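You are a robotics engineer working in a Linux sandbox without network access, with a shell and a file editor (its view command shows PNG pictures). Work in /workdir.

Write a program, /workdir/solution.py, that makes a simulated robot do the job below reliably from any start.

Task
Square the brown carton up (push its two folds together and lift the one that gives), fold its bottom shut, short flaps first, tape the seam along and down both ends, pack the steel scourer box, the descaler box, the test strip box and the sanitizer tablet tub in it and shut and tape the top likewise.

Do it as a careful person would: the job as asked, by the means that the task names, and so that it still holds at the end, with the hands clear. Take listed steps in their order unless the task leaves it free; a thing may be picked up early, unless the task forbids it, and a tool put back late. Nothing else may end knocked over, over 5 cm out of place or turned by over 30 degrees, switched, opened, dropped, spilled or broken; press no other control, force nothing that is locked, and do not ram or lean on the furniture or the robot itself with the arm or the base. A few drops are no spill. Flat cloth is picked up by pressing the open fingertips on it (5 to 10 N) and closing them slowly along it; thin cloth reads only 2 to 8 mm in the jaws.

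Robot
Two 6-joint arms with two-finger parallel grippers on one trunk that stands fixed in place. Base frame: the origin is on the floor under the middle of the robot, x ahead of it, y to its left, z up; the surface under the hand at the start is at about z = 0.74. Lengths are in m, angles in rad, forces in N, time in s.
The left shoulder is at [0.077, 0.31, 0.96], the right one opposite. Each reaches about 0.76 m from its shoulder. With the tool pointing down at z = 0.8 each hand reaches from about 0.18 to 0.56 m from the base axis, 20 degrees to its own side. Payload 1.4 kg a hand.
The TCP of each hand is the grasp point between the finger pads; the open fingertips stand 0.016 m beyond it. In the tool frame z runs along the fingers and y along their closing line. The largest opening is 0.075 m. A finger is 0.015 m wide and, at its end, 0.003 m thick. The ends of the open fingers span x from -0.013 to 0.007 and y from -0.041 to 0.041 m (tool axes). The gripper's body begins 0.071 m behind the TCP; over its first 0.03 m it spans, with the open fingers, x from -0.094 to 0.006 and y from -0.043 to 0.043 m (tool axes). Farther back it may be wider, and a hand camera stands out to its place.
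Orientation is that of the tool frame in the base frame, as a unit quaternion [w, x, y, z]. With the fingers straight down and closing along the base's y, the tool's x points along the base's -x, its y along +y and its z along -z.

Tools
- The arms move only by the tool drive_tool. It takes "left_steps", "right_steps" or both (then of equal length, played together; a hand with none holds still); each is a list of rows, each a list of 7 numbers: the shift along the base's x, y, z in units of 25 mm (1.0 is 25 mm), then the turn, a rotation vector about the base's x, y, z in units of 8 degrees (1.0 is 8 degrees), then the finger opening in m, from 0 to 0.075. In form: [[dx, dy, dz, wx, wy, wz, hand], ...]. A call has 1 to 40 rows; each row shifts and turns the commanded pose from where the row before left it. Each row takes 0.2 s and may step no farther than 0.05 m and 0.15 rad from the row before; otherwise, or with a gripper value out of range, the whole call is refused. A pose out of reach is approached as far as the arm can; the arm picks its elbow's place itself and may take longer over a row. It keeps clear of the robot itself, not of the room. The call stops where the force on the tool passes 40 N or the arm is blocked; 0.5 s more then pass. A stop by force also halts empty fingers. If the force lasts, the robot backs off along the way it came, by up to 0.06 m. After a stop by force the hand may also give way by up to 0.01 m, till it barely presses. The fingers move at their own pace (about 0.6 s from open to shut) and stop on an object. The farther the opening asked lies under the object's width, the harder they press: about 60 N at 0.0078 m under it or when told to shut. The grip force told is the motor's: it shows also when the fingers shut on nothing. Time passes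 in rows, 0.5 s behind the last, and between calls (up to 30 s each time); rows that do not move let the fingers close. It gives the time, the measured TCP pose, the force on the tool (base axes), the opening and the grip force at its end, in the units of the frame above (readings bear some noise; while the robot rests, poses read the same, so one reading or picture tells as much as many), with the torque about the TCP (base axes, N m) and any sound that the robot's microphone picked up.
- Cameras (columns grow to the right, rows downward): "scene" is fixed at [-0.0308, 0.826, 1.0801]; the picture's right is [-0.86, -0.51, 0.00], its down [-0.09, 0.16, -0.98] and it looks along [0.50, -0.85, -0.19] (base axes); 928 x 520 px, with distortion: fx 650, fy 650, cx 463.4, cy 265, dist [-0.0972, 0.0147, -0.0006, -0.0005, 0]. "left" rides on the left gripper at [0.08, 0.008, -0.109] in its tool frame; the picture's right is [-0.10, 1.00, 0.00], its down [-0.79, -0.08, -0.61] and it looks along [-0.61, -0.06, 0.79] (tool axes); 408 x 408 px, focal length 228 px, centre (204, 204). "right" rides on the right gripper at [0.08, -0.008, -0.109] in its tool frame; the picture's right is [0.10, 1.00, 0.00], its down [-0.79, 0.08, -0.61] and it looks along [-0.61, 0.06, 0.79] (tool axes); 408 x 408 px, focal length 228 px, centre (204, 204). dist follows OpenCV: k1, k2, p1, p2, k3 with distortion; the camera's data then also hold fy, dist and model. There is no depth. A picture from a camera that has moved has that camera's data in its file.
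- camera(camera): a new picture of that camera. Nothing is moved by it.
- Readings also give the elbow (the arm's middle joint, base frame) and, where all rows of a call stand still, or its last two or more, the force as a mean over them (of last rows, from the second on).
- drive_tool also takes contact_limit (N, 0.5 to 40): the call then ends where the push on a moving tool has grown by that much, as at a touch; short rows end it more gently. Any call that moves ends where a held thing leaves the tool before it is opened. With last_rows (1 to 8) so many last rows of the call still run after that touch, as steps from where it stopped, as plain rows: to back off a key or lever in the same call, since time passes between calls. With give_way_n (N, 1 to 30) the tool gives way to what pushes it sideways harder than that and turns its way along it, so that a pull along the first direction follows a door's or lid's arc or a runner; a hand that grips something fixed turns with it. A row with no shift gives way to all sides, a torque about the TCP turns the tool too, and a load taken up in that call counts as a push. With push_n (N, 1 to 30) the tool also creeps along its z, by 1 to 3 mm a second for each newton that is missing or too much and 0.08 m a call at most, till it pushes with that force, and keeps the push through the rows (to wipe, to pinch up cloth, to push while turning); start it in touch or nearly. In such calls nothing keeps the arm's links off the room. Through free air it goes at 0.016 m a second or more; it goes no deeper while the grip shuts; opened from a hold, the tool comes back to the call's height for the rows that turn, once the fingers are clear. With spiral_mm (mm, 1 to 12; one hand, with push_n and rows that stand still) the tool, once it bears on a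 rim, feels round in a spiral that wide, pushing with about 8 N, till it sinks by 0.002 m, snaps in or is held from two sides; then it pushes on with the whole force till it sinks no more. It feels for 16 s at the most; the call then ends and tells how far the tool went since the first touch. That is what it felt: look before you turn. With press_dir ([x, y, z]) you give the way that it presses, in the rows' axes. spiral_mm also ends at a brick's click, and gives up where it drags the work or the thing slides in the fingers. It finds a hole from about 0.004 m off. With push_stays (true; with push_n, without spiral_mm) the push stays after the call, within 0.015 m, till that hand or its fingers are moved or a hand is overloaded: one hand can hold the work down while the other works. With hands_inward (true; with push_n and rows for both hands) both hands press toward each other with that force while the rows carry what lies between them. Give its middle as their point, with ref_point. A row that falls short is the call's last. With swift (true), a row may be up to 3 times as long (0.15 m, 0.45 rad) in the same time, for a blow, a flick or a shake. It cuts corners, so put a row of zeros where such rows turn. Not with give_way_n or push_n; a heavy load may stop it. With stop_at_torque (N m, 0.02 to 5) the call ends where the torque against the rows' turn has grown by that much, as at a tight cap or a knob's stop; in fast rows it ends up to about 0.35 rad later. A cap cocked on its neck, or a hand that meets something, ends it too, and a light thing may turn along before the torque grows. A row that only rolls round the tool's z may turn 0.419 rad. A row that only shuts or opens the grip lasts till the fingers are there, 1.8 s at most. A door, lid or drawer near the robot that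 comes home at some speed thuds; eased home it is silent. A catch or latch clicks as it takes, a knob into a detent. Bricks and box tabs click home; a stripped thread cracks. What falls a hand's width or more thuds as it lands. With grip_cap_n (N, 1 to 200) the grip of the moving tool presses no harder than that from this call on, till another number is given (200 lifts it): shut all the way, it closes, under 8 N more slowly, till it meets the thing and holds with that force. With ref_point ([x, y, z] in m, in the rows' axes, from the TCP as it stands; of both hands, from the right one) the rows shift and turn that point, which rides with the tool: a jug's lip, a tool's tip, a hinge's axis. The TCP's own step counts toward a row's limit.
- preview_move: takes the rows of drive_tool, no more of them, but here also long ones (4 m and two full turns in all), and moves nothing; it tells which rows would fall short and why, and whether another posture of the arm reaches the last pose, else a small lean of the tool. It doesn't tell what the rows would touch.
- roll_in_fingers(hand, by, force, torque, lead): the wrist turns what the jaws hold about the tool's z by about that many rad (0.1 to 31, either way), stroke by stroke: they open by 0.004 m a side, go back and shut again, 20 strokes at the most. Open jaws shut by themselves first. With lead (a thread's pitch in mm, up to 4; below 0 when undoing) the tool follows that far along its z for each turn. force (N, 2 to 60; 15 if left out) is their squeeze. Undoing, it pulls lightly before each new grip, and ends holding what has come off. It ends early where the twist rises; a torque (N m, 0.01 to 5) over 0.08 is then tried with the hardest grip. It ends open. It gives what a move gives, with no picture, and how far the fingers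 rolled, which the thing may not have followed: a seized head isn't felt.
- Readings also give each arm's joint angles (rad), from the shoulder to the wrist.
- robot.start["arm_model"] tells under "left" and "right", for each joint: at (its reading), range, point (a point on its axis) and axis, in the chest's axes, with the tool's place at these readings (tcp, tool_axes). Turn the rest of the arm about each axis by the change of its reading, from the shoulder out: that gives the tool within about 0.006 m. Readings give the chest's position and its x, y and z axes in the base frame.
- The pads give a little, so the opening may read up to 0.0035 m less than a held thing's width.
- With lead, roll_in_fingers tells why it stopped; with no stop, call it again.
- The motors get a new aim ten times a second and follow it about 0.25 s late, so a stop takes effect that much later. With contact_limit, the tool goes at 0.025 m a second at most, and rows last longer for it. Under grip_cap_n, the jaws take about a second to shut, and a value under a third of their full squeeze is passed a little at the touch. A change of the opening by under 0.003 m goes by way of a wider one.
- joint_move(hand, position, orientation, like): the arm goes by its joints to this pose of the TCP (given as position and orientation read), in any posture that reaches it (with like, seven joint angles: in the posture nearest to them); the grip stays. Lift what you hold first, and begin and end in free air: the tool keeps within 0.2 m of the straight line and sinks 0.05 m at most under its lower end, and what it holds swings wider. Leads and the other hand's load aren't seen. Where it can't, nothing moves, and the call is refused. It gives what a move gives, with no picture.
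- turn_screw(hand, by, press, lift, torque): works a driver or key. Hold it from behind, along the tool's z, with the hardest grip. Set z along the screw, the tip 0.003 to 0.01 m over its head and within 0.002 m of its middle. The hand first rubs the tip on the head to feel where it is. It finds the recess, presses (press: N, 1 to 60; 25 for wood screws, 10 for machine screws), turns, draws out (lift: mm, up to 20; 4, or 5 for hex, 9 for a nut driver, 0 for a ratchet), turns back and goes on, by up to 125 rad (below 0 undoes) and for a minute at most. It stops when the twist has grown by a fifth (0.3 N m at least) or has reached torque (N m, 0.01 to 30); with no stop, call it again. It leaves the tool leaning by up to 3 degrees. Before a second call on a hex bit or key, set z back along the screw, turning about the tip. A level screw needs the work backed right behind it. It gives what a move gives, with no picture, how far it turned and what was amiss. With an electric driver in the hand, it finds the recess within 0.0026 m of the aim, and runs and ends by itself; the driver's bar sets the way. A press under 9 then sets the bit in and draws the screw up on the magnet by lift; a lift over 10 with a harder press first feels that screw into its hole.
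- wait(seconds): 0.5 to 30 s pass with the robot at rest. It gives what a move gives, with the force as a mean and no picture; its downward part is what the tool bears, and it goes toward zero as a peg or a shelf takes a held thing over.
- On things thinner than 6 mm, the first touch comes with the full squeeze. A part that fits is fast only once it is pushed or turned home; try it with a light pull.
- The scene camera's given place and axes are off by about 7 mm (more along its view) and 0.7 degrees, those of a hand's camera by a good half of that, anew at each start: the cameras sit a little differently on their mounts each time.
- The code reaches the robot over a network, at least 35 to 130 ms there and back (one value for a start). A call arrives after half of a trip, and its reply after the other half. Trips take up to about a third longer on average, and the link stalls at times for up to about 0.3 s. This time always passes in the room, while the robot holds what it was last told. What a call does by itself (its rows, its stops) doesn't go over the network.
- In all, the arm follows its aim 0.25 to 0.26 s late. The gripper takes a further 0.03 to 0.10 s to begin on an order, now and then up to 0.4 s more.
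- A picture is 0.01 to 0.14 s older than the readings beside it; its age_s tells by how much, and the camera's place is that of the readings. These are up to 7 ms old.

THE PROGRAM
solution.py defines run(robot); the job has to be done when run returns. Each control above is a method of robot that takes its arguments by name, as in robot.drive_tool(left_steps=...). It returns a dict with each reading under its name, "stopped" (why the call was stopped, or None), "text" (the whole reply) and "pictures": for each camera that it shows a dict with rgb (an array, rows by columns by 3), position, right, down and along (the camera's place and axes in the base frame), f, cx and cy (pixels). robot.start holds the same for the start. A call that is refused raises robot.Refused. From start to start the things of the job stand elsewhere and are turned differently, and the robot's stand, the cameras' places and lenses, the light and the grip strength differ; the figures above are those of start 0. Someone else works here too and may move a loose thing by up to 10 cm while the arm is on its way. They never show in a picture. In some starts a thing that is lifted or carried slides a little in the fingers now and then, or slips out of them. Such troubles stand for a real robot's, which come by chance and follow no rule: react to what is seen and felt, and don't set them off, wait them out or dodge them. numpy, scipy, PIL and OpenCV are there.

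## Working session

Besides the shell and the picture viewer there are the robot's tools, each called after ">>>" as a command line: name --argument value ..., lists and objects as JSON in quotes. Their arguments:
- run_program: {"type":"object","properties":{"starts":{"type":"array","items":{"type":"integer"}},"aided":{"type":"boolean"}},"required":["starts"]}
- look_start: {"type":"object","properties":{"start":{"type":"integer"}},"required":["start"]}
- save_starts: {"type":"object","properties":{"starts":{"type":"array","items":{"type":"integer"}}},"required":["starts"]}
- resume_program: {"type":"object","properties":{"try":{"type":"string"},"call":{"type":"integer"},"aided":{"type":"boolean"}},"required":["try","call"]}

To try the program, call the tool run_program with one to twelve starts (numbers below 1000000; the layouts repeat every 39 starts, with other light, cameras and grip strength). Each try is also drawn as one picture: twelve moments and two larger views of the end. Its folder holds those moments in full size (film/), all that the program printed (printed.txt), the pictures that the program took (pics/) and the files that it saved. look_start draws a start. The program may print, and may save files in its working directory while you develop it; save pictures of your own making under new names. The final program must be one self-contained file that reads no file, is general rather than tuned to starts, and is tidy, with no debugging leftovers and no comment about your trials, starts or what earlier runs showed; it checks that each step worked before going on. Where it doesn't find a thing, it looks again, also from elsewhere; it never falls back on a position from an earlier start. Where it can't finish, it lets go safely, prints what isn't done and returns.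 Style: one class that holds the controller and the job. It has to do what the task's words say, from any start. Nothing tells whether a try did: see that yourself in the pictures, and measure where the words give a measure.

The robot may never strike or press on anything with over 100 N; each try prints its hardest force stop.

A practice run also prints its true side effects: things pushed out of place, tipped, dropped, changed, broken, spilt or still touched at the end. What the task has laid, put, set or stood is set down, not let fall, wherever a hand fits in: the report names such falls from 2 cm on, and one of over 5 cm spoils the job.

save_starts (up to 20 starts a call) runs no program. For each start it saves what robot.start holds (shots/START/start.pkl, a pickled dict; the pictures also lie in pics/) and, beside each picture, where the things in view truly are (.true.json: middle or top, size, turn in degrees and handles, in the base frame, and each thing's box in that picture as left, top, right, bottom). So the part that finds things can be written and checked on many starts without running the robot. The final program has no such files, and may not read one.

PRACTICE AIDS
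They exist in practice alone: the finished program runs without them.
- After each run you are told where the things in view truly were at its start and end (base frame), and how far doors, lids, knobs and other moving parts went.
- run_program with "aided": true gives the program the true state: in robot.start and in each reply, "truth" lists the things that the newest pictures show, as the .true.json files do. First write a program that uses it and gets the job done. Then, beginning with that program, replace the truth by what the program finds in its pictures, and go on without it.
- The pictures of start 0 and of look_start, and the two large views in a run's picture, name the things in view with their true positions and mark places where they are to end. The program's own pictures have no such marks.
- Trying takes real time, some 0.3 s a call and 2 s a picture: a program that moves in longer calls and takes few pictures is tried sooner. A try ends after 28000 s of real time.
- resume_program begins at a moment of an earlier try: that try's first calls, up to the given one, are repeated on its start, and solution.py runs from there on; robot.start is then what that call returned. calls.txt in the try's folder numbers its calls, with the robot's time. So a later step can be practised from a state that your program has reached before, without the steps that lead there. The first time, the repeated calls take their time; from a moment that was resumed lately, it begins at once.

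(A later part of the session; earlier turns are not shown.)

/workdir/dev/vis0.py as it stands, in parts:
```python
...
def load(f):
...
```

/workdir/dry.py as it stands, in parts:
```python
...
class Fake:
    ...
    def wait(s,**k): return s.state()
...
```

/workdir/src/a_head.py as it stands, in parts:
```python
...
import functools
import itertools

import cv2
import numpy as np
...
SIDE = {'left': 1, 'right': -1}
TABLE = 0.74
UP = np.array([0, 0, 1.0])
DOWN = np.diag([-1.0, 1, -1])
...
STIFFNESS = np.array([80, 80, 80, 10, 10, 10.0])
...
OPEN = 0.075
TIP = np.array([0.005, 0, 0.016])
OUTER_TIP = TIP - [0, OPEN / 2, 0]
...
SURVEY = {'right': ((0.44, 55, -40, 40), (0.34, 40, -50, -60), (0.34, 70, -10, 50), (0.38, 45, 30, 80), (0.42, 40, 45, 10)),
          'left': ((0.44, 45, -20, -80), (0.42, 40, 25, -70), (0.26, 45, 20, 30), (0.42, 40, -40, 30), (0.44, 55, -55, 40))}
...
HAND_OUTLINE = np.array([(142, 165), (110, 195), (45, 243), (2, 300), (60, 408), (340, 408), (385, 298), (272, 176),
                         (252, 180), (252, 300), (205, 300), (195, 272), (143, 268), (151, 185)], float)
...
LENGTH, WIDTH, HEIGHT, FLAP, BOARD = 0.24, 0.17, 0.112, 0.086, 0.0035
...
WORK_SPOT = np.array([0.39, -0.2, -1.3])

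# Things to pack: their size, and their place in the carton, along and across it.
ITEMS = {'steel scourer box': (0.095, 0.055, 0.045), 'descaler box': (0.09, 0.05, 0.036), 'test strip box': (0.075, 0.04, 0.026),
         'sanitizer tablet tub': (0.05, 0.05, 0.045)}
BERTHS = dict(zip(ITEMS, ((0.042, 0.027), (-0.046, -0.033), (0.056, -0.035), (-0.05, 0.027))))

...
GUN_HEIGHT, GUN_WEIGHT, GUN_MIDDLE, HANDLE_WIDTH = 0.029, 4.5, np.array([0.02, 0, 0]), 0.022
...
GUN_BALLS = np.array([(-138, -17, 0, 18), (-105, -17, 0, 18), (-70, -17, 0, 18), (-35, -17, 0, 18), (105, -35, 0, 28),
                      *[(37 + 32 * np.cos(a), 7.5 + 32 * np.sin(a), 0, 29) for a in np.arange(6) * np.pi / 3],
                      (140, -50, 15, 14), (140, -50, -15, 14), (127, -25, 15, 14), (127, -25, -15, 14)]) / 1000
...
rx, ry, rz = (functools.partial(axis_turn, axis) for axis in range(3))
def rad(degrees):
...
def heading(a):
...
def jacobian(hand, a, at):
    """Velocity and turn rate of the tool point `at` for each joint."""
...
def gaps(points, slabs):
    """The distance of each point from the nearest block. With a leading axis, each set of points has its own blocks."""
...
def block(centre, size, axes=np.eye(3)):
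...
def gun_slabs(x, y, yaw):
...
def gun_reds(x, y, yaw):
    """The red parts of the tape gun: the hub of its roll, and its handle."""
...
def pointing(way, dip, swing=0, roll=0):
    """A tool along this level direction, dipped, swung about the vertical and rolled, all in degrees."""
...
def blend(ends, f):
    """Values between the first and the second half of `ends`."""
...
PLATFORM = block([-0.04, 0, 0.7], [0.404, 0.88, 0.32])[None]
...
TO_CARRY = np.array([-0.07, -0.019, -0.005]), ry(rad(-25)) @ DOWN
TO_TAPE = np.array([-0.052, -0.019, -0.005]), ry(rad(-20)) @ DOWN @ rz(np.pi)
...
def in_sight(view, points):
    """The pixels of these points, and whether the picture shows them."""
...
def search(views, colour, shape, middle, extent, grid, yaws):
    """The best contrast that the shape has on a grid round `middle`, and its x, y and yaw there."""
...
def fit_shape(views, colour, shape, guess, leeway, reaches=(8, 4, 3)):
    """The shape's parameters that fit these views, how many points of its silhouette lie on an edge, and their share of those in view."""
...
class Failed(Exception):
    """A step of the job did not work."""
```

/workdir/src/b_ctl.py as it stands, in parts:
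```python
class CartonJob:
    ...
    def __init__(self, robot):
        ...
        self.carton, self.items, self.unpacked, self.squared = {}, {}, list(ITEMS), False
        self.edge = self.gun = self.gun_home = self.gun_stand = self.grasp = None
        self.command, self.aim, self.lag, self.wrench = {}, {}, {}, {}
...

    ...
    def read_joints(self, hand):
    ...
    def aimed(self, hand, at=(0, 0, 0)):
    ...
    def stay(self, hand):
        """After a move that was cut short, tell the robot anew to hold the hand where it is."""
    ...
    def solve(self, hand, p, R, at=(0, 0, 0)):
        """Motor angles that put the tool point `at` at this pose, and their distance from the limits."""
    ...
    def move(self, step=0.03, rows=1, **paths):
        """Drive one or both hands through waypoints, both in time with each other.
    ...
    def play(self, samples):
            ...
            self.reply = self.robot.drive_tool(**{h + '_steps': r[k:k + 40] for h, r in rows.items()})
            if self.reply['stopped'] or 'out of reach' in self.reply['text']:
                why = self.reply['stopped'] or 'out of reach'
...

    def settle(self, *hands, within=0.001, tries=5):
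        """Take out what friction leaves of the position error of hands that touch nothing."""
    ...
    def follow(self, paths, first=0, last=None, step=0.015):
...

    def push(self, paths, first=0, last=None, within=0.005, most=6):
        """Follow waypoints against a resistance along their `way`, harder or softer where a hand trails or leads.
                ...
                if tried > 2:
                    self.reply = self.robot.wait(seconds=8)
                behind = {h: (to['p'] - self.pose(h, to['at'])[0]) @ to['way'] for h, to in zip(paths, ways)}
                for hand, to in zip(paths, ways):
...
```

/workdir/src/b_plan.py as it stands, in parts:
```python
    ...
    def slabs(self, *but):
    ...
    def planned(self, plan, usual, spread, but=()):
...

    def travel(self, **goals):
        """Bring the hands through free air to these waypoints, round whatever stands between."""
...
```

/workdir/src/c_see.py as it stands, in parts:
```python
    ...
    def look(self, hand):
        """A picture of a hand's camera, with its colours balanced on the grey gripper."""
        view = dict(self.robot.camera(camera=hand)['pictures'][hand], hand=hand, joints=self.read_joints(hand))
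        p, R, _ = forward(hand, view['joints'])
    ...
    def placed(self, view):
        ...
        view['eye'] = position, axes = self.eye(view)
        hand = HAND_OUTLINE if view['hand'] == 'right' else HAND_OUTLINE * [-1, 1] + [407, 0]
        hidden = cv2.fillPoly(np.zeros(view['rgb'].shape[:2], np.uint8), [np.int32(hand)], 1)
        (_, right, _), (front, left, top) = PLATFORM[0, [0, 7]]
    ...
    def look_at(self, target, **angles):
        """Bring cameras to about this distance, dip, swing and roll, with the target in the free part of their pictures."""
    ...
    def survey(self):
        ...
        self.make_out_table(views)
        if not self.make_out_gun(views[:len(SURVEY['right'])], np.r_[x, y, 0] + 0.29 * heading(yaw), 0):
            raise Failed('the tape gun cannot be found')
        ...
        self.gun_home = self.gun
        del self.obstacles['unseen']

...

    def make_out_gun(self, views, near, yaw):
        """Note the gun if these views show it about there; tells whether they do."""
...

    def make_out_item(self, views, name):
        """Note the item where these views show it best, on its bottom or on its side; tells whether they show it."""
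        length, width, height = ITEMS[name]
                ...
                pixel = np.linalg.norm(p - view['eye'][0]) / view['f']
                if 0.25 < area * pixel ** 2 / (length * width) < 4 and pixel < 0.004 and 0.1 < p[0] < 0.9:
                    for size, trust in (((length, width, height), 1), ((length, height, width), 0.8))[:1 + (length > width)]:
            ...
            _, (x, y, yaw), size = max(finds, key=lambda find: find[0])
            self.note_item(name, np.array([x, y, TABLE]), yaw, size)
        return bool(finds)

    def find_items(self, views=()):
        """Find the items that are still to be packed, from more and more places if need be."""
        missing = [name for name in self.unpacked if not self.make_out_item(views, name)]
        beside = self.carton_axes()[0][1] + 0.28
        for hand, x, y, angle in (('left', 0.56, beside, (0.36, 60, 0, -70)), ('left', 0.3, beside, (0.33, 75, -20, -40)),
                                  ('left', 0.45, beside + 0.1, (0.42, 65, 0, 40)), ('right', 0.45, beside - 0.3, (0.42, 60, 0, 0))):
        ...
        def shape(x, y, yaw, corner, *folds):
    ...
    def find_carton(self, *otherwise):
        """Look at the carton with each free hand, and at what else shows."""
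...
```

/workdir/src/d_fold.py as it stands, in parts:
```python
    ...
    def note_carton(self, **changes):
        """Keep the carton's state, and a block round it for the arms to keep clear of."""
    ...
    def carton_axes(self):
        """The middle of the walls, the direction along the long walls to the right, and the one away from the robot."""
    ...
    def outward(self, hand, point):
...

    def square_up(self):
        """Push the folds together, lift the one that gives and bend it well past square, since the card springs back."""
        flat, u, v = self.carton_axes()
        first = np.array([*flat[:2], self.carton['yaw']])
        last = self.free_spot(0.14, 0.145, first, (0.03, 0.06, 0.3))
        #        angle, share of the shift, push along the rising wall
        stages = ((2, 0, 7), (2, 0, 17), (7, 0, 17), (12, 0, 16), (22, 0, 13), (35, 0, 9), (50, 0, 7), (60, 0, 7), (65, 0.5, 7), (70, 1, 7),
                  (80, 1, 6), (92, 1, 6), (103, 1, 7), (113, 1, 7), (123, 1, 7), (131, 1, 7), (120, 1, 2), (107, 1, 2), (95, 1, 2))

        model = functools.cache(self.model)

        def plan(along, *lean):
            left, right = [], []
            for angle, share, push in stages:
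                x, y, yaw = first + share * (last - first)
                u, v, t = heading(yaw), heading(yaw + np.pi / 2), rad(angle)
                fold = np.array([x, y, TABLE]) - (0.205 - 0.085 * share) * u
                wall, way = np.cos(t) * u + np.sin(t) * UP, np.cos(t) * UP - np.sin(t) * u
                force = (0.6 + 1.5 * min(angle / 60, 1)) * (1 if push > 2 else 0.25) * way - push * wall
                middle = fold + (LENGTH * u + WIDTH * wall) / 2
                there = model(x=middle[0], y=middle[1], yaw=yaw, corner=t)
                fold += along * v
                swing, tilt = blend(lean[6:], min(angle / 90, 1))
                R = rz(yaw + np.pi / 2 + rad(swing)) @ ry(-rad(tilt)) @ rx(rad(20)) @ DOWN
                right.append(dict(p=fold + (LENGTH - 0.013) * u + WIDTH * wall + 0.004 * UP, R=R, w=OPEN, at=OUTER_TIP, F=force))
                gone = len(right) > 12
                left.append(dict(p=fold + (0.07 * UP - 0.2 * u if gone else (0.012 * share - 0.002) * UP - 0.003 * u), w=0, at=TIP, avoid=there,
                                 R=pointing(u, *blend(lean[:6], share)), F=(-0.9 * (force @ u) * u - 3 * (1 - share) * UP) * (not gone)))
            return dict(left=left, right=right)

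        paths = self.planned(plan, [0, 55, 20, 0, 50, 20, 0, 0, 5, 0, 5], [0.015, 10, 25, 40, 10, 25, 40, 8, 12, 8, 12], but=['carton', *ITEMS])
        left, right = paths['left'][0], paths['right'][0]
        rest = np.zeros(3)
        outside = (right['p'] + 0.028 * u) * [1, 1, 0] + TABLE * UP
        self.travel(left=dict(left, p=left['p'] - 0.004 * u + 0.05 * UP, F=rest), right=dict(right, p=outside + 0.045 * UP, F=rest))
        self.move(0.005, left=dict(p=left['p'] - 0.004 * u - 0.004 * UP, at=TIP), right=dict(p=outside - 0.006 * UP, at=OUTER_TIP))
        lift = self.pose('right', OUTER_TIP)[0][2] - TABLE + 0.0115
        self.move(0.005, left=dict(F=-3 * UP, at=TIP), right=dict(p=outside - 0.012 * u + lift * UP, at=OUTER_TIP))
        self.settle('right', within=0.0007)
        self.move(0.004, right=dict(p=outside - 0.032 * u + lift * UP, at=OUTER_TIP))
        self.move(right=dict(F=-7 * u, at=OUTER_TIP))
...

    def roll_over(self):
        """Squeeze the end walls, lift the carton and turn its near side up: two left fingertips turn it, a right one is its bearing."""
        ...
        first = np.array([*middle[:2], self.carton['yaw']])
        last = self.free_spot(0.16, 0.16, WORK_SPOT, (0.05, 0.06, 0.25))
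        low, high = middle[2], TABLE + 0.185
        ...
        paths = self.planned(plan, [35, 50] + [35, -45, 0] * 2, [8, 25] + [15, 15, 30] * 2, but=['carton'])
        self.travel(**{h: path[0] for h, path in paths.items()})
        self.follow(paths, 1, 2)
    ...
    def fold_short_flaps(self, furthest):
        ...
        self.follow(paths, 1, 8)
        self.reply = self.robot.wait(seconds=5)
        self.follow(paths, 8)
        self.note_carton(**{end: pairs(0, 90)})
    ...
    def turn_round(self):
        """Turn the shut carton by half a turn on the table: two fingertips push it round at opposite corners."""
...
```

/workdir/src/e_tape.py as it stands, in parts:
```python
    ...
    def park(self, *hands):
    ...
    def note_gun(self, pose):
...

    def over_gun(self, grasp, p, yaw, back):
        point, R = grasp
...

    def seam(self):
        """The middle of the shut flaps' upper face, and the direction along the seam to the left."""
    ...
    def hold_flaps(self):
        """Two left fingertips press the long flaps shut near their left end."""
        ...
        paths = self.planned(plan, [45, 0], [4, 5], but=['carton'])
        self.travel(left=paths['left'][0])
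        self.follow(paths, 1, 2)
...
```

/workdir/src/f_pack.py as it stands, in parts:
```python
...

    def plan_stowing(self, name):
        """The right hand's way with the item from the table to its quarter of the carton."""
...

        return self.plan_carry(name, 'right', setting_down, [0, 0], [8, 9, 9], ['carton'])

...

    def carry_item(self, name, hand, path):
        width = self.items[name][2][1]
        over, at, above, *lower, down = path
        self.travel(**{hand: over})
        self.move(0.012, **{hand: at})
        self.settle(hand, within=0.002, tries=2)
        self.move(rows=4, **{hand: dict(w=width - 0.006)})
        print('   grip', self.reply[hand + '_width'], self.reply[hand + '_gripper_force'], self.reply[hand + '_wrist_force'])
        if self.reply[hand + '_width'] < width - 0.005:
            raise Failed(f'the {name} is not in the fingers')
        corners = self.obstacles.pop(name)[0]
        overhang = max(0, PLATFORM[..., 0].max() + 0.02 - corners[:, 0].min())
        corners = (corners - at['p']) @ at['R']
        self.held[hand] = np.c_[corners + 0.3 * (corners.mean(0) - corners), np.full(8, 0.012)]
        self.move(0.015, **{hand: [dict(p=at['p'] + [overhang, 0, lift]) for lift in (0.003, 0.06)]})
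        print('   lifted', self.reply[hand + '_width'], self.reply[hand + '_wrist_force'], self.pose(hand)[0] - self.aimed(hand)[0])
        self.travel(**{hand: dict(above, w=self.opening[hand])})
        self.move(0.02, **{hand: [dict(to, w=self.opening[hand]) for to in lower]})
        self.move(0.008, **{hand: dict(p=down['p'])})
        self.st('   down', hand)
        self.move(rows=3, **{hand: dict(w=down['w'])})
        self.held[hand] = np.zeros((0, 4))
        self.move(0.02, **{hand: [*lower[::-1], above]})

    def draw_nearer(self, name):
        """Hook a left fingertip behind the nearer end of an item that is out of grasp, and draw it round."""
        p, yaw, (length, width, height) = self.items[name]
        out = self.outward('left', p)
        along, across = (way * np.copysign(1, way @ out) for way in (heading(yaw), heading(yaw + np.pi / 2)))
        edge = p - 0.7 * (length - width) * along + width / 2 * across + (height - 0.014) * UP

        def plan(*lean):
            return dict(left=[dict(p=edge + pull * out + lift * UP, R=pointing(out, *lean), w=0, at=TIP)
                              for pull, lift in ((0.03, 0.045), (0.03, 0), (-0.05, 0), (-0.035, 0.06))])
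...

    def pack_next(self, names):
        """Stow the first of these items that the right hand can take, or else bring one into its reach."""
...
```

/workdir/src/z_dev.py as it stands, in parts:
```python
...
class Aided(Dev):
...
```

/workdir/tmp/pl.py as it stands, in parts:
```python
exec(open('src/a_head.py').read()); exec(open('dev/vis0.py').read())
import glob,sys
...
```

```bash
cd /workdir && cp -r src src_old_1900 && python3 - <<'E'
import re
def sub(f,a,b,n=1):
    s=open(f).read(); assert s.count(a)>=1,(f,a); open(f,'w').write(s.replace(a,b,n))
def between(f,a,b,new):
    s=open(f).read(); i=s.index(a); k=s.index(b,i) if b else len(s); open(f,'w').write(s[:i]+new+s[k:])
H='src/a_head.py'
sub(H,"import itertools\n","import itertools\nimport re\n")
sub(H,"# Things to pack: their size, and their place in the carton, along and across it.","# Things to pack: their size, and their place in the carton, along and across it. The short flaps pass over the low ones.")
sub(H,"((0.042, 0.027), (-0.046, -0.033), (0.056, -0.035), (-0.05, 0.027))","((0, 0.031), (-0.074, -0.036), (0.081, -0.038), (0.0075, -0.035))")
C='src/b_ctl.py'
between(C,"    def push(self",None,'''    def push(self, paths, first=0, last=None, within=0.005, most=4):
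        """Follow waypoints against a resistance along their `way`, harder or softer where a hand trails or leads; tells whether they got through."""
        extra = dict.fromkeys(paths, 0.0)
        for ways in list(zip(*paths.values()))[first:last]:
            for _ in range(3):
                self.move(0.012, **{h: dict(to, F=to['F'] + extra[h] * to['way']) for h, to in zip(paths, ways)})
                behind = {h: (to['p'] - self.pose(h, to['at'])[0]) @ to['way'] for h, to in zip(paths, ways)}
                for hand, to in zip(paths, ways):
                    give = to['way'] @ jacobian(hand, self.aim[hand], to['at'])[:3]
                    extra[hand] = np.clip(extra[hand] + 0.7 * behind[hand] / (give / STIFFNESS @ give), -most / 2, most)
                if max(behind.values()) < within:
                    break
            if max(behind.values()) > 3 * within:
                return False
        return True

    def withdraw(self):
        """Ease off, and raise the hands from whatever they touch."""
        with contextlib.suppress(Failed):
            self.move(**{hand: dict(F=np.zeros(3)) for hand in SIDE})
        for hand in SIDE:
            self.stay(hand)
            p, R = self.aimed(hand)
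            if p[2] < TABLE + 0.24:
                a, margin = self.solve(hand, p + 0.09 * UP - 0.015 * R[:, 2], R)
                with contextlib.suppress(Failed):
                    self.move(0.015, **{hand: dict(q=a if margin > 0 else self.aim[hand] - [0, 0.22, 0, 0, 0, 0])})
''')
sub(C,"            if self.reply['stopped'] or 'out of reach'","            self.rips += len(re.findall(r'\\brip\\b', self.reply['text']))\n            if self.reply['stopped'] or 'out of reach'")
sub(C,"        self.edge = self.gun","        self.rips = 0\n        self.edge = self.gun")
sub('src/b_plan.py',"    def travel(self",'''    def free_spot(self, size, usual, spread):
        """A pose near the usual one at which a footprint of this size is on the table, clear of other things and of the gun's own place."""
        things = self.slabs('table', 'carton')
        home = gun_slabs(*self.gun_home)
        rim = np.array([(a, b, 0) for a in np.linspace(-1, 1, 9) for b in np.linspace(-1, 1, 9) if 1 in (abs(a), abs(b))]) * [*size, 0] / 2

        def misfit(x):
            spot = usual + spread * x
            points = rim @ rz(spot[2]).T + [spot[0], spot[1], TABLE + 0.02]
            lacks = np.r_[(0.025 - gaps(points, things)) / 0.005, (self.edge + 0.11 - spot[0]) / 0.01, -gaps(points, home) / 0.015 * self.squared]
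            return np.r_[np.maximum(lacks, 0), x]

        return usual + spread * least_squares(misfit, np.zeros(3)).x

    def approach(self, paths):
        self.travel(**{hand: path[0] for hand, path in paths.items()})

    def travel(self''')
S='src/c_see.py'
sub(S,"hand=hand, joints=self.read_joints(hand))","hand=hand, joints=self.read_joints(hand), open=self.opening[hand] == OPEN)")
sub(S,"        hand = HAND_OUTLINE if view['hand'] == 'right' else HAND_OUTLINE * [-1, 1] + [407, 0]\n        hidden = cv2.fillPoly(np.zeros(view['rgb'].shape[:2], np.uint8), [np.int32(hand)], 1)",
"        hand = np.int32(HAND_OUTLINE if view['hand'] == 'right' else HAND_OUTLINE * [-1, 1] + [407, 0])\n        hidden = cv2.fillPoly(np.zeros(view['rgb'].shape[:2], np.uint8), [hand if view['open'] else cv2.convexHull(hand)], 1)")
between(S,"        if not self.make_out_gun(views[:len","        del self.obstacles['unseen']",'''        self.find_gun(np.array([x + 0.05, y - 0.27, 0]), views[:len(SURVEY['right'])])
        self.find_items(views[len(SURVEY['right']):])
        self.park('left')
''')
between(S,"    def make_out_gun","    def make_out_item",'''    def make_out_gun(self, views, near):
        """Note the gun if these views show it about there; tells whether they do."""
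        _, guess = search(views, 'gun', gun_reds, near, 0.14, 0.01, near[2] + rad(np.arange(-36, 37, 6)))
        pose, matched, share = fit_shape(views, 'gun', gun_reds, guess, (0.02, 0.02, 0.2))
        found = matched >= 40 and share > 0.5 and any(in_sight(view, gun_reds(*pose)[1])[1].mean() > 0.3 for view in views)
        if found:
            self.note_gun(pose)
        return found

    def find_gun(self, near, views=()):
        """Find the gun about there, from more and more places if need be."""
        if views and self.make_out_gun(views, near):
            return
        for angle, turned in (((0.36, 65, 0, -70), 0), ((0.36, 65, 0, 70), 70), ((0.42, 50, 0, 0), -70)):
            with contextlib.suppress(Failed):
                views = self.look_at(np.r_[near[:2], TABLE], right=angle)
                if self.make_out_gun(views, near) or self.make_out_gun(views, near + [0, 0, rad(turned)]):
                    return
        raise Failed('the tape gun cannot be found')

''')
sub(S,'''    def make_out_item(self, views, name):
        """Note the item where these views show it best, on its bottom or on its side; tells whether they show it."""''','''    def make_out_item(self, views, name, beyond=0):
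        """Note the item where these views show it best, on its bottom or on its side, if that is `beyond` its noted place; tells whether they show it."""''')
sub(S,"and pixel < 0.004 and 0.1 < p[0] < 0.9:","and pixel < 0.004 and 0.1 < p[0] < 0.9 and gaps(p[None], gun_slabs(*self.gun)) > 0.03:")
sub(S,"            self.note_item(name, np.array([x, y, TABLE]), yaw, size)\n","            if not beyond or np.linalg.norm(self.items[name][0][:2] - [x, y]) > beyond:\n                self.note_item(name, np.array([x, y, TABLE]), yaw, size)\n")
sub(S,"                    self.make_out_item(views, name)\n                return views","                    self.make_out_item(views, name, beyond=0.03)\n                return views")
sub(S,"for hand, x, y, angle in (('left', 0.56, beside, (0.36, 60, 0, -70)), ('left', 0.3, beside, (0.33, 75, -20, -40)),","for hand, x, y, angle in (('left', 0.54, beside, (0.36, 60, 0, -70)), ('left', 0.28, beside, (0.33, 75, -10, 0)),")
F='src/d_fold.py'
between(F,"    def square_up","    def roll_over",'''    def square_up(self):
        """Push the folds together, lift the one that gives and bend it well past square, since the card springs back."""
        flat, u, v = self.carton_axes()
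        first = np.array([*flat[:2], self.carton['yaw']])
        clear = first + [max(0, PLATFORM[..., 0].max() + 0.02 - self.model()[..., 0].min()), 0, 0]
        last = self.free_spot((0.27, 0.29), clear, np.array([0.03, 0.05, 0.2]))
        #        angle, shift (-1 as found, 0 clear of the platform, 1 at the end), push along the rising wall
        stages = ((2, -1, 7), (2, 0, 7), (2, 0, 17), (7, 0, 17), (12, 0, 16), (22, 0, 13), (35, 0, 9), (50, 0, 7), (60, 0, 7), (65, 0.5, 7), (70, 1, 7),
                  (80, 1, 6), (92, 1, 6), (103, 1, 7), (113, 1, 7), (123, 1, 7), (131, 1, 7), (120, 1, 2), (107, 1, 2), (95, 1, 2))
        model = functools.cache(self.model)

        def plan(along, *lean):
            left, right = [], []
            for angle, shift, push in stages:
                share = max(shift, 0)
                x, y, yaw = first if shift < 0 else clear + share * (last - clear)
                u, v, t = heading(yaw), heading(yaw + np.pi / 2), rad(angle)
                fold = np.array([x, y, TABLE]) - (0.205 - 0.085 * share) * u
                wall, way = np.cos(t) * u + np.sin(t) * UP, np.cos(t) * UP - np.sin(t) * u
                force = (0.6 + 1.5 * min(angle / 60, 1)) * (1 if push > 2 else 0.25) * way - push * wall
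                middle = fold + (LENGTH * u + WIDTH * wall) / 2
                there = model(x=middle[0], y=middle[1], yaw=yaw, corner=t)
                fold += along * v
                swing, tilt = blend(lean[6:], min(angle / 90, 1))
                R = rz(yaw + np.pi / 2 + rad(swing)) @ ry(-rad(tilt)) @ rx(rad(20)) @ DOWN
                right.append(dict(p=fold + (LENGTH - 0.013) * u + WIDTH * wall + 0.004 * UP, R=R, w=OPEN, at=OUTER_TIP, F=force))
                gone = len(right) > 13
                left.append(dict(p=fold + (0.07 * UP - 0.2 * u if gone else (0.012 * share - 0.002) * UP - 0.003 * u), w=0, at=TIP, avoid=there,
                                 R=pointing(u, *blend(lean[:6], share)), F=(-0.9 * (force @ u) * u - 3 * (1 - share) * UP) * (not gone)))
            outside = dict(left=left[0]['p'] - 0.004 * first_way - 0.004 * UP, right=right[0]['p'] + 0.028 * first_way - 0.016 * UP)
            return {hand: [dict(path[0], p=outside[hand] + lift * UP, F=np.zeros(3)) for lift in (0.05, 0.006)] + path
                    for hand, path in (('left', left), ('right', right))}

        first_way = u
        paths = self.planned(plan, [0, 55, 20, 0, 50, 20, 0, 0, 5, 0, 5], [0.015, 10, 25, 40, 10, 25, 40, 8, 12, 8, 12], but=['carton', *ITEMS])
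        self.approach(paths)
        self.move(0.005, **{hand: dict(path[1], p=path[1]['p'] - 0.006 * UP) for hand, path in paths.items()})
        notch = np.r_[paths['right'][1]['p'][:2], self.pose('right', OUTER_TIP)[0][2] + 0.0115]
        self.move(0.005, left=dict(F=-3 * UP, at=TIP), right=dict(p=notch - 0.012 * u, at=OUTER_TIP))
        self.settle('right', within=0.0007)
        self.move(0.004, right=dict(p=notch - 0.032 * u, at=OUTER_TIP))
        self.move(right=dict(F=-7 * u, at=OUTER_TIP))
        for hand, path in paths.items():
            found = (self.pose(hand, path[2]['at'])[0] - path[2]['p']) * [1, 1, hand == 'right']
            self.note(hand, 'found', found)
            if np.linalg.norm(found) > 0.02:
                raise Failed('the fingertips have missed the folds')
            for to in path:
                to['p'] = to['p'] + found
        self.follow(paths, 3, 6, step=0.005)
        for first_stage in (6, 9, 12, 15):
            self.follow(paths, first_stage, first_stage + 3 + (first_stage == 15), step=0.01)
        self.reply = self.robot.wait(seconds=8)
        self.follow(paths, 19)
        self.move(0.008, right=dict(p=paths['right'][-1]['p'] + 0.015 * heading(last[2]) + 0.035 * UP, F=np.zeros(3), at=OUTER_TIP))
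        self.note_carton(x=last[0], y=last[1], yaw=last[2], corner=rad(88))

''')
sub(F,"self.free_spot(0.16, 0.16, WORK_SPOT, (0.05, 0.06, 0.25))","self.work_spot()")
sub(F,"    def square_up","    def work_spot(self):\n        return self.free_spot((0.26, 0.28), WORK_SPOT, np.array([0.04, 0.05, 0.15]))\n\n    def square_up")
sub(F,"self.travel(**{h: path[0] for h, path in paths.items()})","self.approach(paths)",9)
sub(F,"        self.reply = self.robot.wait(seconds=5)\n        self.follow(paths, 8)","        self.reply = self.robot.wait(seconds=8)\n        self.follow(paths, 8)")
T='src/e_tape.py'
between(T,"    def over_gun","    def seam",'''    def over_gun(self, grasp, pose, back):
        (point, R), (x, y, yaw) = grasp, pose
        return dict(p=[x, y, TABLE + GUN_HEIGHT] + rz(yaw) @ (point - back * R[:, 2]), R=rz(yaw) @ R)

    def take_gun(self, grasp):
        for _ in range(3):
            believed = self.gun
            self.travel(right=dict(self.over_gun(grasp, believed, 0.07), w=OPEN))
            self.find_gun(believed, [self.look('right')])
            if np.linalg.norm(self.aimed('right')[0] - self.over_gun(grasp, self.gun, 0.07)['p']) < 0.02 and abs(self.gun[2] - believed[2]) < 0.15:
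                break
        else:
            raise Failed('the tape gun is not where it was')
        self.move(0.015, right=[dict(self.over_gun(grasp, self.gun, back), w=0.06) for back in (0.05, 0)])
        self.settle('right', within=0.0015, tries=3)
        self.move(rows=3, right=dict(w=0))
        if abs(self.reply['right_width'] - HANDLE_WIDTH) > 0.004:
            self.move(rows=3, right=dict(w=0.06))
            raise Failed("the tape gun's handle is not in the fingers")
        point, R = self.grasp = grasp
        self.payload['right'] = GUN_WEIGHT, R.T @ (GUN_MIDDLE - point)
        self.held['right'] = np.c_[(GUN_BALLS[:, :3] - point) @ R, GUN_BALLS[:, 3]]
        del self.obstacles['gun']
        self.move(0.01, right=dict(p=self.aimed('right')[0] + 0.05 * UP))

    def put_gun(self, pose):
        down = self.over_gun(self.grasp, pose, 0)
        self.travel(right=dict(down, p=down['p'] + 0.05 * UP))
        self.move(0.008, right=dict(down, p=down['p'] - 0.002 * UP))
        self.payload['right'], self.held['right'] = (0.0, np.zeros(3)), np.zeros((0, 4))
        self.move(rows=3, right={})
        self.move(rows=3, right=dict(w=0.06))
        self.note_gun(pose)
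        self.move(0.02, right=self.over_gun(self.grasp, pose, 0.08))

    def stand_gun(self):
        """Lay the gun aside, turned so that the hand can take it for taping."""
        middle, u, _ = self.carton_axes()
        place = np.array([max(0.38, self.edge + 0.1), min(-0.575, middle[1] + 0.205 * u[1] - 0.12), 0])
        x, y, _ = self.outward('right', place)
        self.gun_stand = place + [0, 0, np.arctan2(y, x) + rad(82)]
        self.take_gun(TO_CARRY)
        self.gun_home = self.gun
        self.put_gun(self.gun_stand)

''')
sub(T,"self.travel(left=paths['left'][0])","self.approach(paths)",9)
P='src/f_pack.py'
between(P,"    def plan_stowing","        return self.plan_carry(name, 'right'",'''    def berth(self, name):
        middle, u, v = self.carton_axes()
        return np.r_[middle[:2], TABLE + 2 * BOARD] + BERTHS[name] @ np.array([u, v])

    def plan_stowing(self, name):
        """The right hand's way with the item from the table to its berth. Boxes at the ends are lowered clear of the wall and slid up to it."""
        middle, u, v = self.carton_axes()
        along = BERTHS[name][0]
        berth, yaw, inward = self.berth(name), self.carton['yaw'] + np.pi * (along < 0), -np.sign(along) * (abs(along) > 0.05) * u
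        rim = HEIGHT + FLAP + BOARD
        walls = np.array([block(np.r_[middle[:2], TABLE + rim / 2] + (half + 0.03) * way, (0.06, 0.3, rim), np.c_[way, np.cross(UP, way), UP])
                          for half, out in ((LENGTH / 2, u), (WIDTH / 2, v)) for way in (out, -out)])

        def setting_down(tilt, shift, lean_above, lean, steeper):
            stages = ((lean_above, rim + 0.015, 0.016), ((lean + lean_above) / 2, rim - 0.06, 0.016), (lean, 0.05, 0.012), (lean, 0.006, 0.012), (lean, 0, 0))
            return [dict(self.gripping(name, berth + gap * inward, yaw, tilt - steeper, shift, angle, lift, 0.008), avoid=walls) for angle, lift, gap in stages]

''')
sub(P,"setting_down, [0, 0], [8, 9, 9], ['carton'])","setting_down, [0, 0, 0], [12, 9, 9, 4], ['carton'])")
between(P,"    def carry_item","    def draw_nearer",'''    def carry_item(self, name, hand, path):
        """Take the item and set it down along this path; tells whether it was still there to be taken."""
        over, at, above, *lower, down = path
        p, yaw, size = self.items[name]
        self.travel(**{hand: dict(over, w=OPEN)})
        if not self.make_out_item([self.look(hand)], name):
            raise Failed(f'the {name} is not where it was')
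        now, turned, size_now = self.items[name]
        turned = ((turned - yaw + np.pi / 2) % np.pi - np.pi / 2) * (size[0] > size[1])
        if size_now != size or np.linalg.norm(now - p) > 0.02 or abs(turned) > rad(10):
            return False
        over, at = (dict(to, p=now + rz(turned) @ (to['p'] - p), R=rz(turned) @ to['R']) for to in (over, at))
        self.move(0.012, **{hand: [dict(over, p=over['p'] - 0.015 * UP), at]})
        self.settle(hand, within=0.002, tries=2)
        self.move(rows=4, **{hand: dict(w=size[1] - 0.006)})
        if not -0.005 < self.reply[hand + '_width'] - size[1] < 0.006:
            self.move(rows=3, **{hand: at})
            raise Failed(f'the {name} is not in the fingers')
        corners = self.obstacles.pop(name)[0]
        overhang = max(0, PLATFORM[..., 0].max() + 0.02 - corners[:, 0].min())
        corners = (corners - at['p']) @ at['R']
        self.held[hand] = np.c_[corners + 0.3 * (corners.mean(0) - corners), np.full(8, 0.012)]
        self.move(0.015, **{hand: [dict(p=at['p'] + [overhang, 0, lift]) for lift in (0.003, 0.06)]})
        self.travel(**{hand: dict(above, w=self.opening[hand])})
        self.move(0.02, **{hand: [dict(to, w=self.opening[hand]) for to in lower[:-1]]})
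        self.settle(hand, within=0.002, tries=2)
        self.move(0.008, **{hand: [dict(to, w=self.opening[hand]) for to in (lower[-1], down)]})
        self.move(rows=3, **{hand: dict(w=down['w'])})
        self.held[hand] = np.zeros((0, 4))
        self.move(0.02, **{hand: [dict(p=down['p'] + 0.03 * UP), *lower[-2::-1], above]})
        return True

''')
between(P,"    def pack_next",None,'''    def pack_next(self):
        """Stow the next item if the right hand can take it, or else bring it into its reach."""
        name = self.unpacked[0]
        path, worst = self.plan_stowing(name)
        if worst < 0.9:
            if self.carry_item(name, 'right', path):
                self.move(rows=2, right=dict(w=OPEN))
                self.look('right')
                self.unpacked.remove(name)
            return
        relay = self.plan_relay(name)
        self.park('right')
        if not relay:
            self.draw_nearer(name)
            self.find_items()
        elif self.carry_item(name, 'left', relay[0]):
            self.note_item(name, *relay[1:], self.items[name][2])
        self.park('left')
''')
open('src/g_job.py','w').write('''
    # ------------------------------------------------------------------ the job

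    def attempt(self, step, *arguments):
        """Run a step and tell whether it got through. If not, the hands are taken back."""
        try:
            step(*arguments)
            return True
        except (Failed, self.robot.Refused) as failure:
            print(f'Trouble: {failure}.')
            self.withdraw()
            return False

    def insist(self, step, *arguments):
        if not any(self.attempt(step, *arguments) for _ in range(3)):
            raise Failed('a step has failed three times')

    def square(self):
        for _ in range(4):
            self.attempt(self.square_up)
            self.find_carton(*(dict(corner=rad(angle)) for angle in (2, 30, 55, 75, 88)))
            if self.carton['corner'] > rad(78):
                self.squared = True
                return
        raise Failed('the carton does not stay square')

    def roll_to(self, roll):
        for _ in range(5):
            before = self.carton['roll']
            if abs(before - roll) < 0.1:
                return
            self.attempt(self.roll_over)
            self.find_carton(dict(roll=before), dict(roll=before - np.pi / 2))
        raise Failed('the carton does not turn over')

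    def fold_flaps(self):
        for _ in range(3):
            self.attempt(self.fold_short_flaps, 158 if self.unpacked else 141)
            self.find_carton()
            folded = self.attempt(self.fold_long_flaps)
            self.find_carton()
            if folded:
                return
        raise Failed('the flaps do not stay folded')

    def tape(self):
        """Tape the right half of the seam and the right end, turn the carton round and do the same again."""
        for half in range(2):
            self.insist(self.take_gun, TO_TAPE)
            if not half:
                self.hold_flaps()
            self.tape_seam()
            if not half:
                self.lift_left()
            self.find_carton()
            self.back_carton()
            self.tape_end()
            self.lift_left()
            self.put_gun(self.gun_stand)
            self.find_carton()
            if not half:
                self.turn_round()

    def pack(self):
        self.find_items()
        self.park('left')
        for _ in range(16):
            if not self.unpacked:
                return self.find_carton()
            if not self.attempt(self.pack_next):
                self.find_items()
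        raise Failed(f'the {self.unpacked[0]} cannot be packed')

    def return_gun(self):
        self.insist(self.take_gun, TO_CARRY)
        self.put_gun(self.gun_home)
        self.park(*SIDE)

    def stages(self):
        return [('finding the things', self.insist, self.survey), ('laying the tape gun ready', self.insist, self.stand_gun),
                ('squaring the carton up', self.square), ('turning its bottom up', self.roll_to, -np.pi),
                ('folding its bottom shut', self.fold_flaps), ('taping its bottom', self.tape),
                ('standing it upright', self.roll_to, -2 * np.pi), ('packing it', self.pack),
                ('folding its top shut', self.fold_flaps), ('taping its top', self.tape), ('putting the tape gun back', self.return_gun)]
''')
E
cat runs/056_start0/calls.txt | head -5; python3 - <<'E'
import pickle,glob
v=pickle.load(open(sorted(glob.glob('/workdir/runs/056_start0/view_*.pkl'))[0],'rb'))
for k,t in v['truth'].items(): print(k,{a:b for a,b in t.items() if a not in('name','box')})
E
```

```text
1 5.7 s drive_tool
2 11.2 s drive_tool
3 11.3 s camera
4 16.7 s drive_tool
5 16.9 s camera
bc {'centre': [0.491, -0.115, 0.742], 'size': [0.24, 0.111, 0.004], 'yaw': -90.0, 'tilt': 0, 'foot_top_z': [0.74, 0.743]}
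steel scourer box {'centre': [0.343, 0.089, 0.762], 'size': [0.095, 0.055, 0.045], 'yaw': -90.0, 'tilt': 0, 'foot_top_z': [0.74, 0.785]}
bc inside {'top': [0.441, -0.114, 0.828], 'size': [0.228, 0.158], 'yaw': -90.0}
descaler box {'centre': [0.61, 0.111, 0.758], 'size': [0.09, 0.05, 0.036], 'yaw': -96.0, 'tilt': 0, 'foot_top_z': [0.74, 0.776]}
test strip box {'centre': [0.467, 0.094, 0.753], 'size': [0.075, 0.04, 0.026], 'yaw': -38.0, 'tilt': 0, 'foot_top_z': [0.74, 0.766]}
sanitizer tablet tub {'centre': [0.708, 0.07, 0.762], 'size': [0.05, 0.05, 0.045], 'yaw': 6.0, 'tilt': 0, 'foot_top_z': [0.74, 0.785]}
bc front bottom flap {'centre': [0.392, -0.114, 0.742], 'handles': [[0.357, -0.075, 0.742]], 'moves': 'turns', 'axis': [0.0, 1.0, 0.0], 'pivot': [0.435, -0.114, 0.742], 'now': 0.0, 'shut_open': [90.0, 0.0]}
bc left bottom flap {'centre': [0.396, -0.079, 0.749], 'handles': [[0.361, -0.106, 0.75]], 'moves': 'turns', 'axis': [0.0, -1.0, 0.03], 'pivot': [0.439, -0.079, 0.749], 'now': 0.0, 'shut_open': [90.0, 0.0]}
bc back bottom flap {'centre': [0.391, -0.284, 0.752], 'handles': [[0.356, -0.323, 0.752]], 'moves': 'turns', 'axis': [0.0, -1.0, 0.0], 'pivot': [0.434, -0.284, 0.752], 'now': 0.0, 'shut_open': [90.0, 0.0]}
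bc right bottom flap {'centre': [0.395, -0.319, 0.745], 'handles': [[0.36, -0.292, 0.744]], 'moves': 'turns', 'axis': [0.0, 1.0, -0.03], 'pivot': [0.438, -0.319, 0.745], 'now': -0.0, 'shut_open': [90.0, 0.0]}
bc left wall {'centre': [0.491, -0.079, 0.749], 'moves': 'turns', 'axis': [-1.0, 0.0, 0.0], 'pivot': [0.49, -0.164, 0.75], 'now': 2.0, 'shut_open': [90.0, 0.0]}
bc back wall {'centre': [0.49, -0.284, 0.752], 'moves': 'turns', 'axis': [-1.0, 0.0, 0.0], 'pivot': [0.49, -0.404, 0.75], 'now': 178.0, 'shut_open': [90.0, 0.0]}
blue tea towel {'centre': [0.482, 0.352, 0.764], 'corners': [[0.462, 0.25, 0.742], [0.599, 0.266, 0.745], [0.618, 0.431, 0.742], [0.384, 0.432, 0.741]], 'top_z': 0.84, 'own_corners': [[0.42, 0.448, 0.742], [0.438, 0.317, 0.741], [0.462, 0.25, 0.742], [0.618, 0.431, 0.742]], 'lies_open': 0.27}
bc left top flap {'centre': [0.586, -0.08, 0.749], 'handles': [[0.62, -0.08, 0.749]], 'moves': 'turns', 'axis': [0.0, 1.0, -0.03], 'pivot': [0.542, -0.08, 0.749], 'now': 0.0, 'shut_open': [90.0, 0.0]}
bc front top flap {'centre': [0.589, -0.115, 0.742], 'handles': [[0.624, -0.115, 0.742]], 'moves': 'turns', 'axis': [0.0, -1.0, 0.0], 'pivot': [0.546, -0.115, 0.742], 'now': 0.0, 'shut_open': [90.0, 0.0]}
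bc back top flap {'centre': [0.589, -0.285, 0.752], 'handles': [[0.624, -0.285, 0.752]], 'moves': 'turns', 'axis': [0.0, 1.0, 0.0], 'pivot': [0.546, -0.285, 0.752], 'now': 0.0, 'shut_open': [90.0, 0.0]}
```

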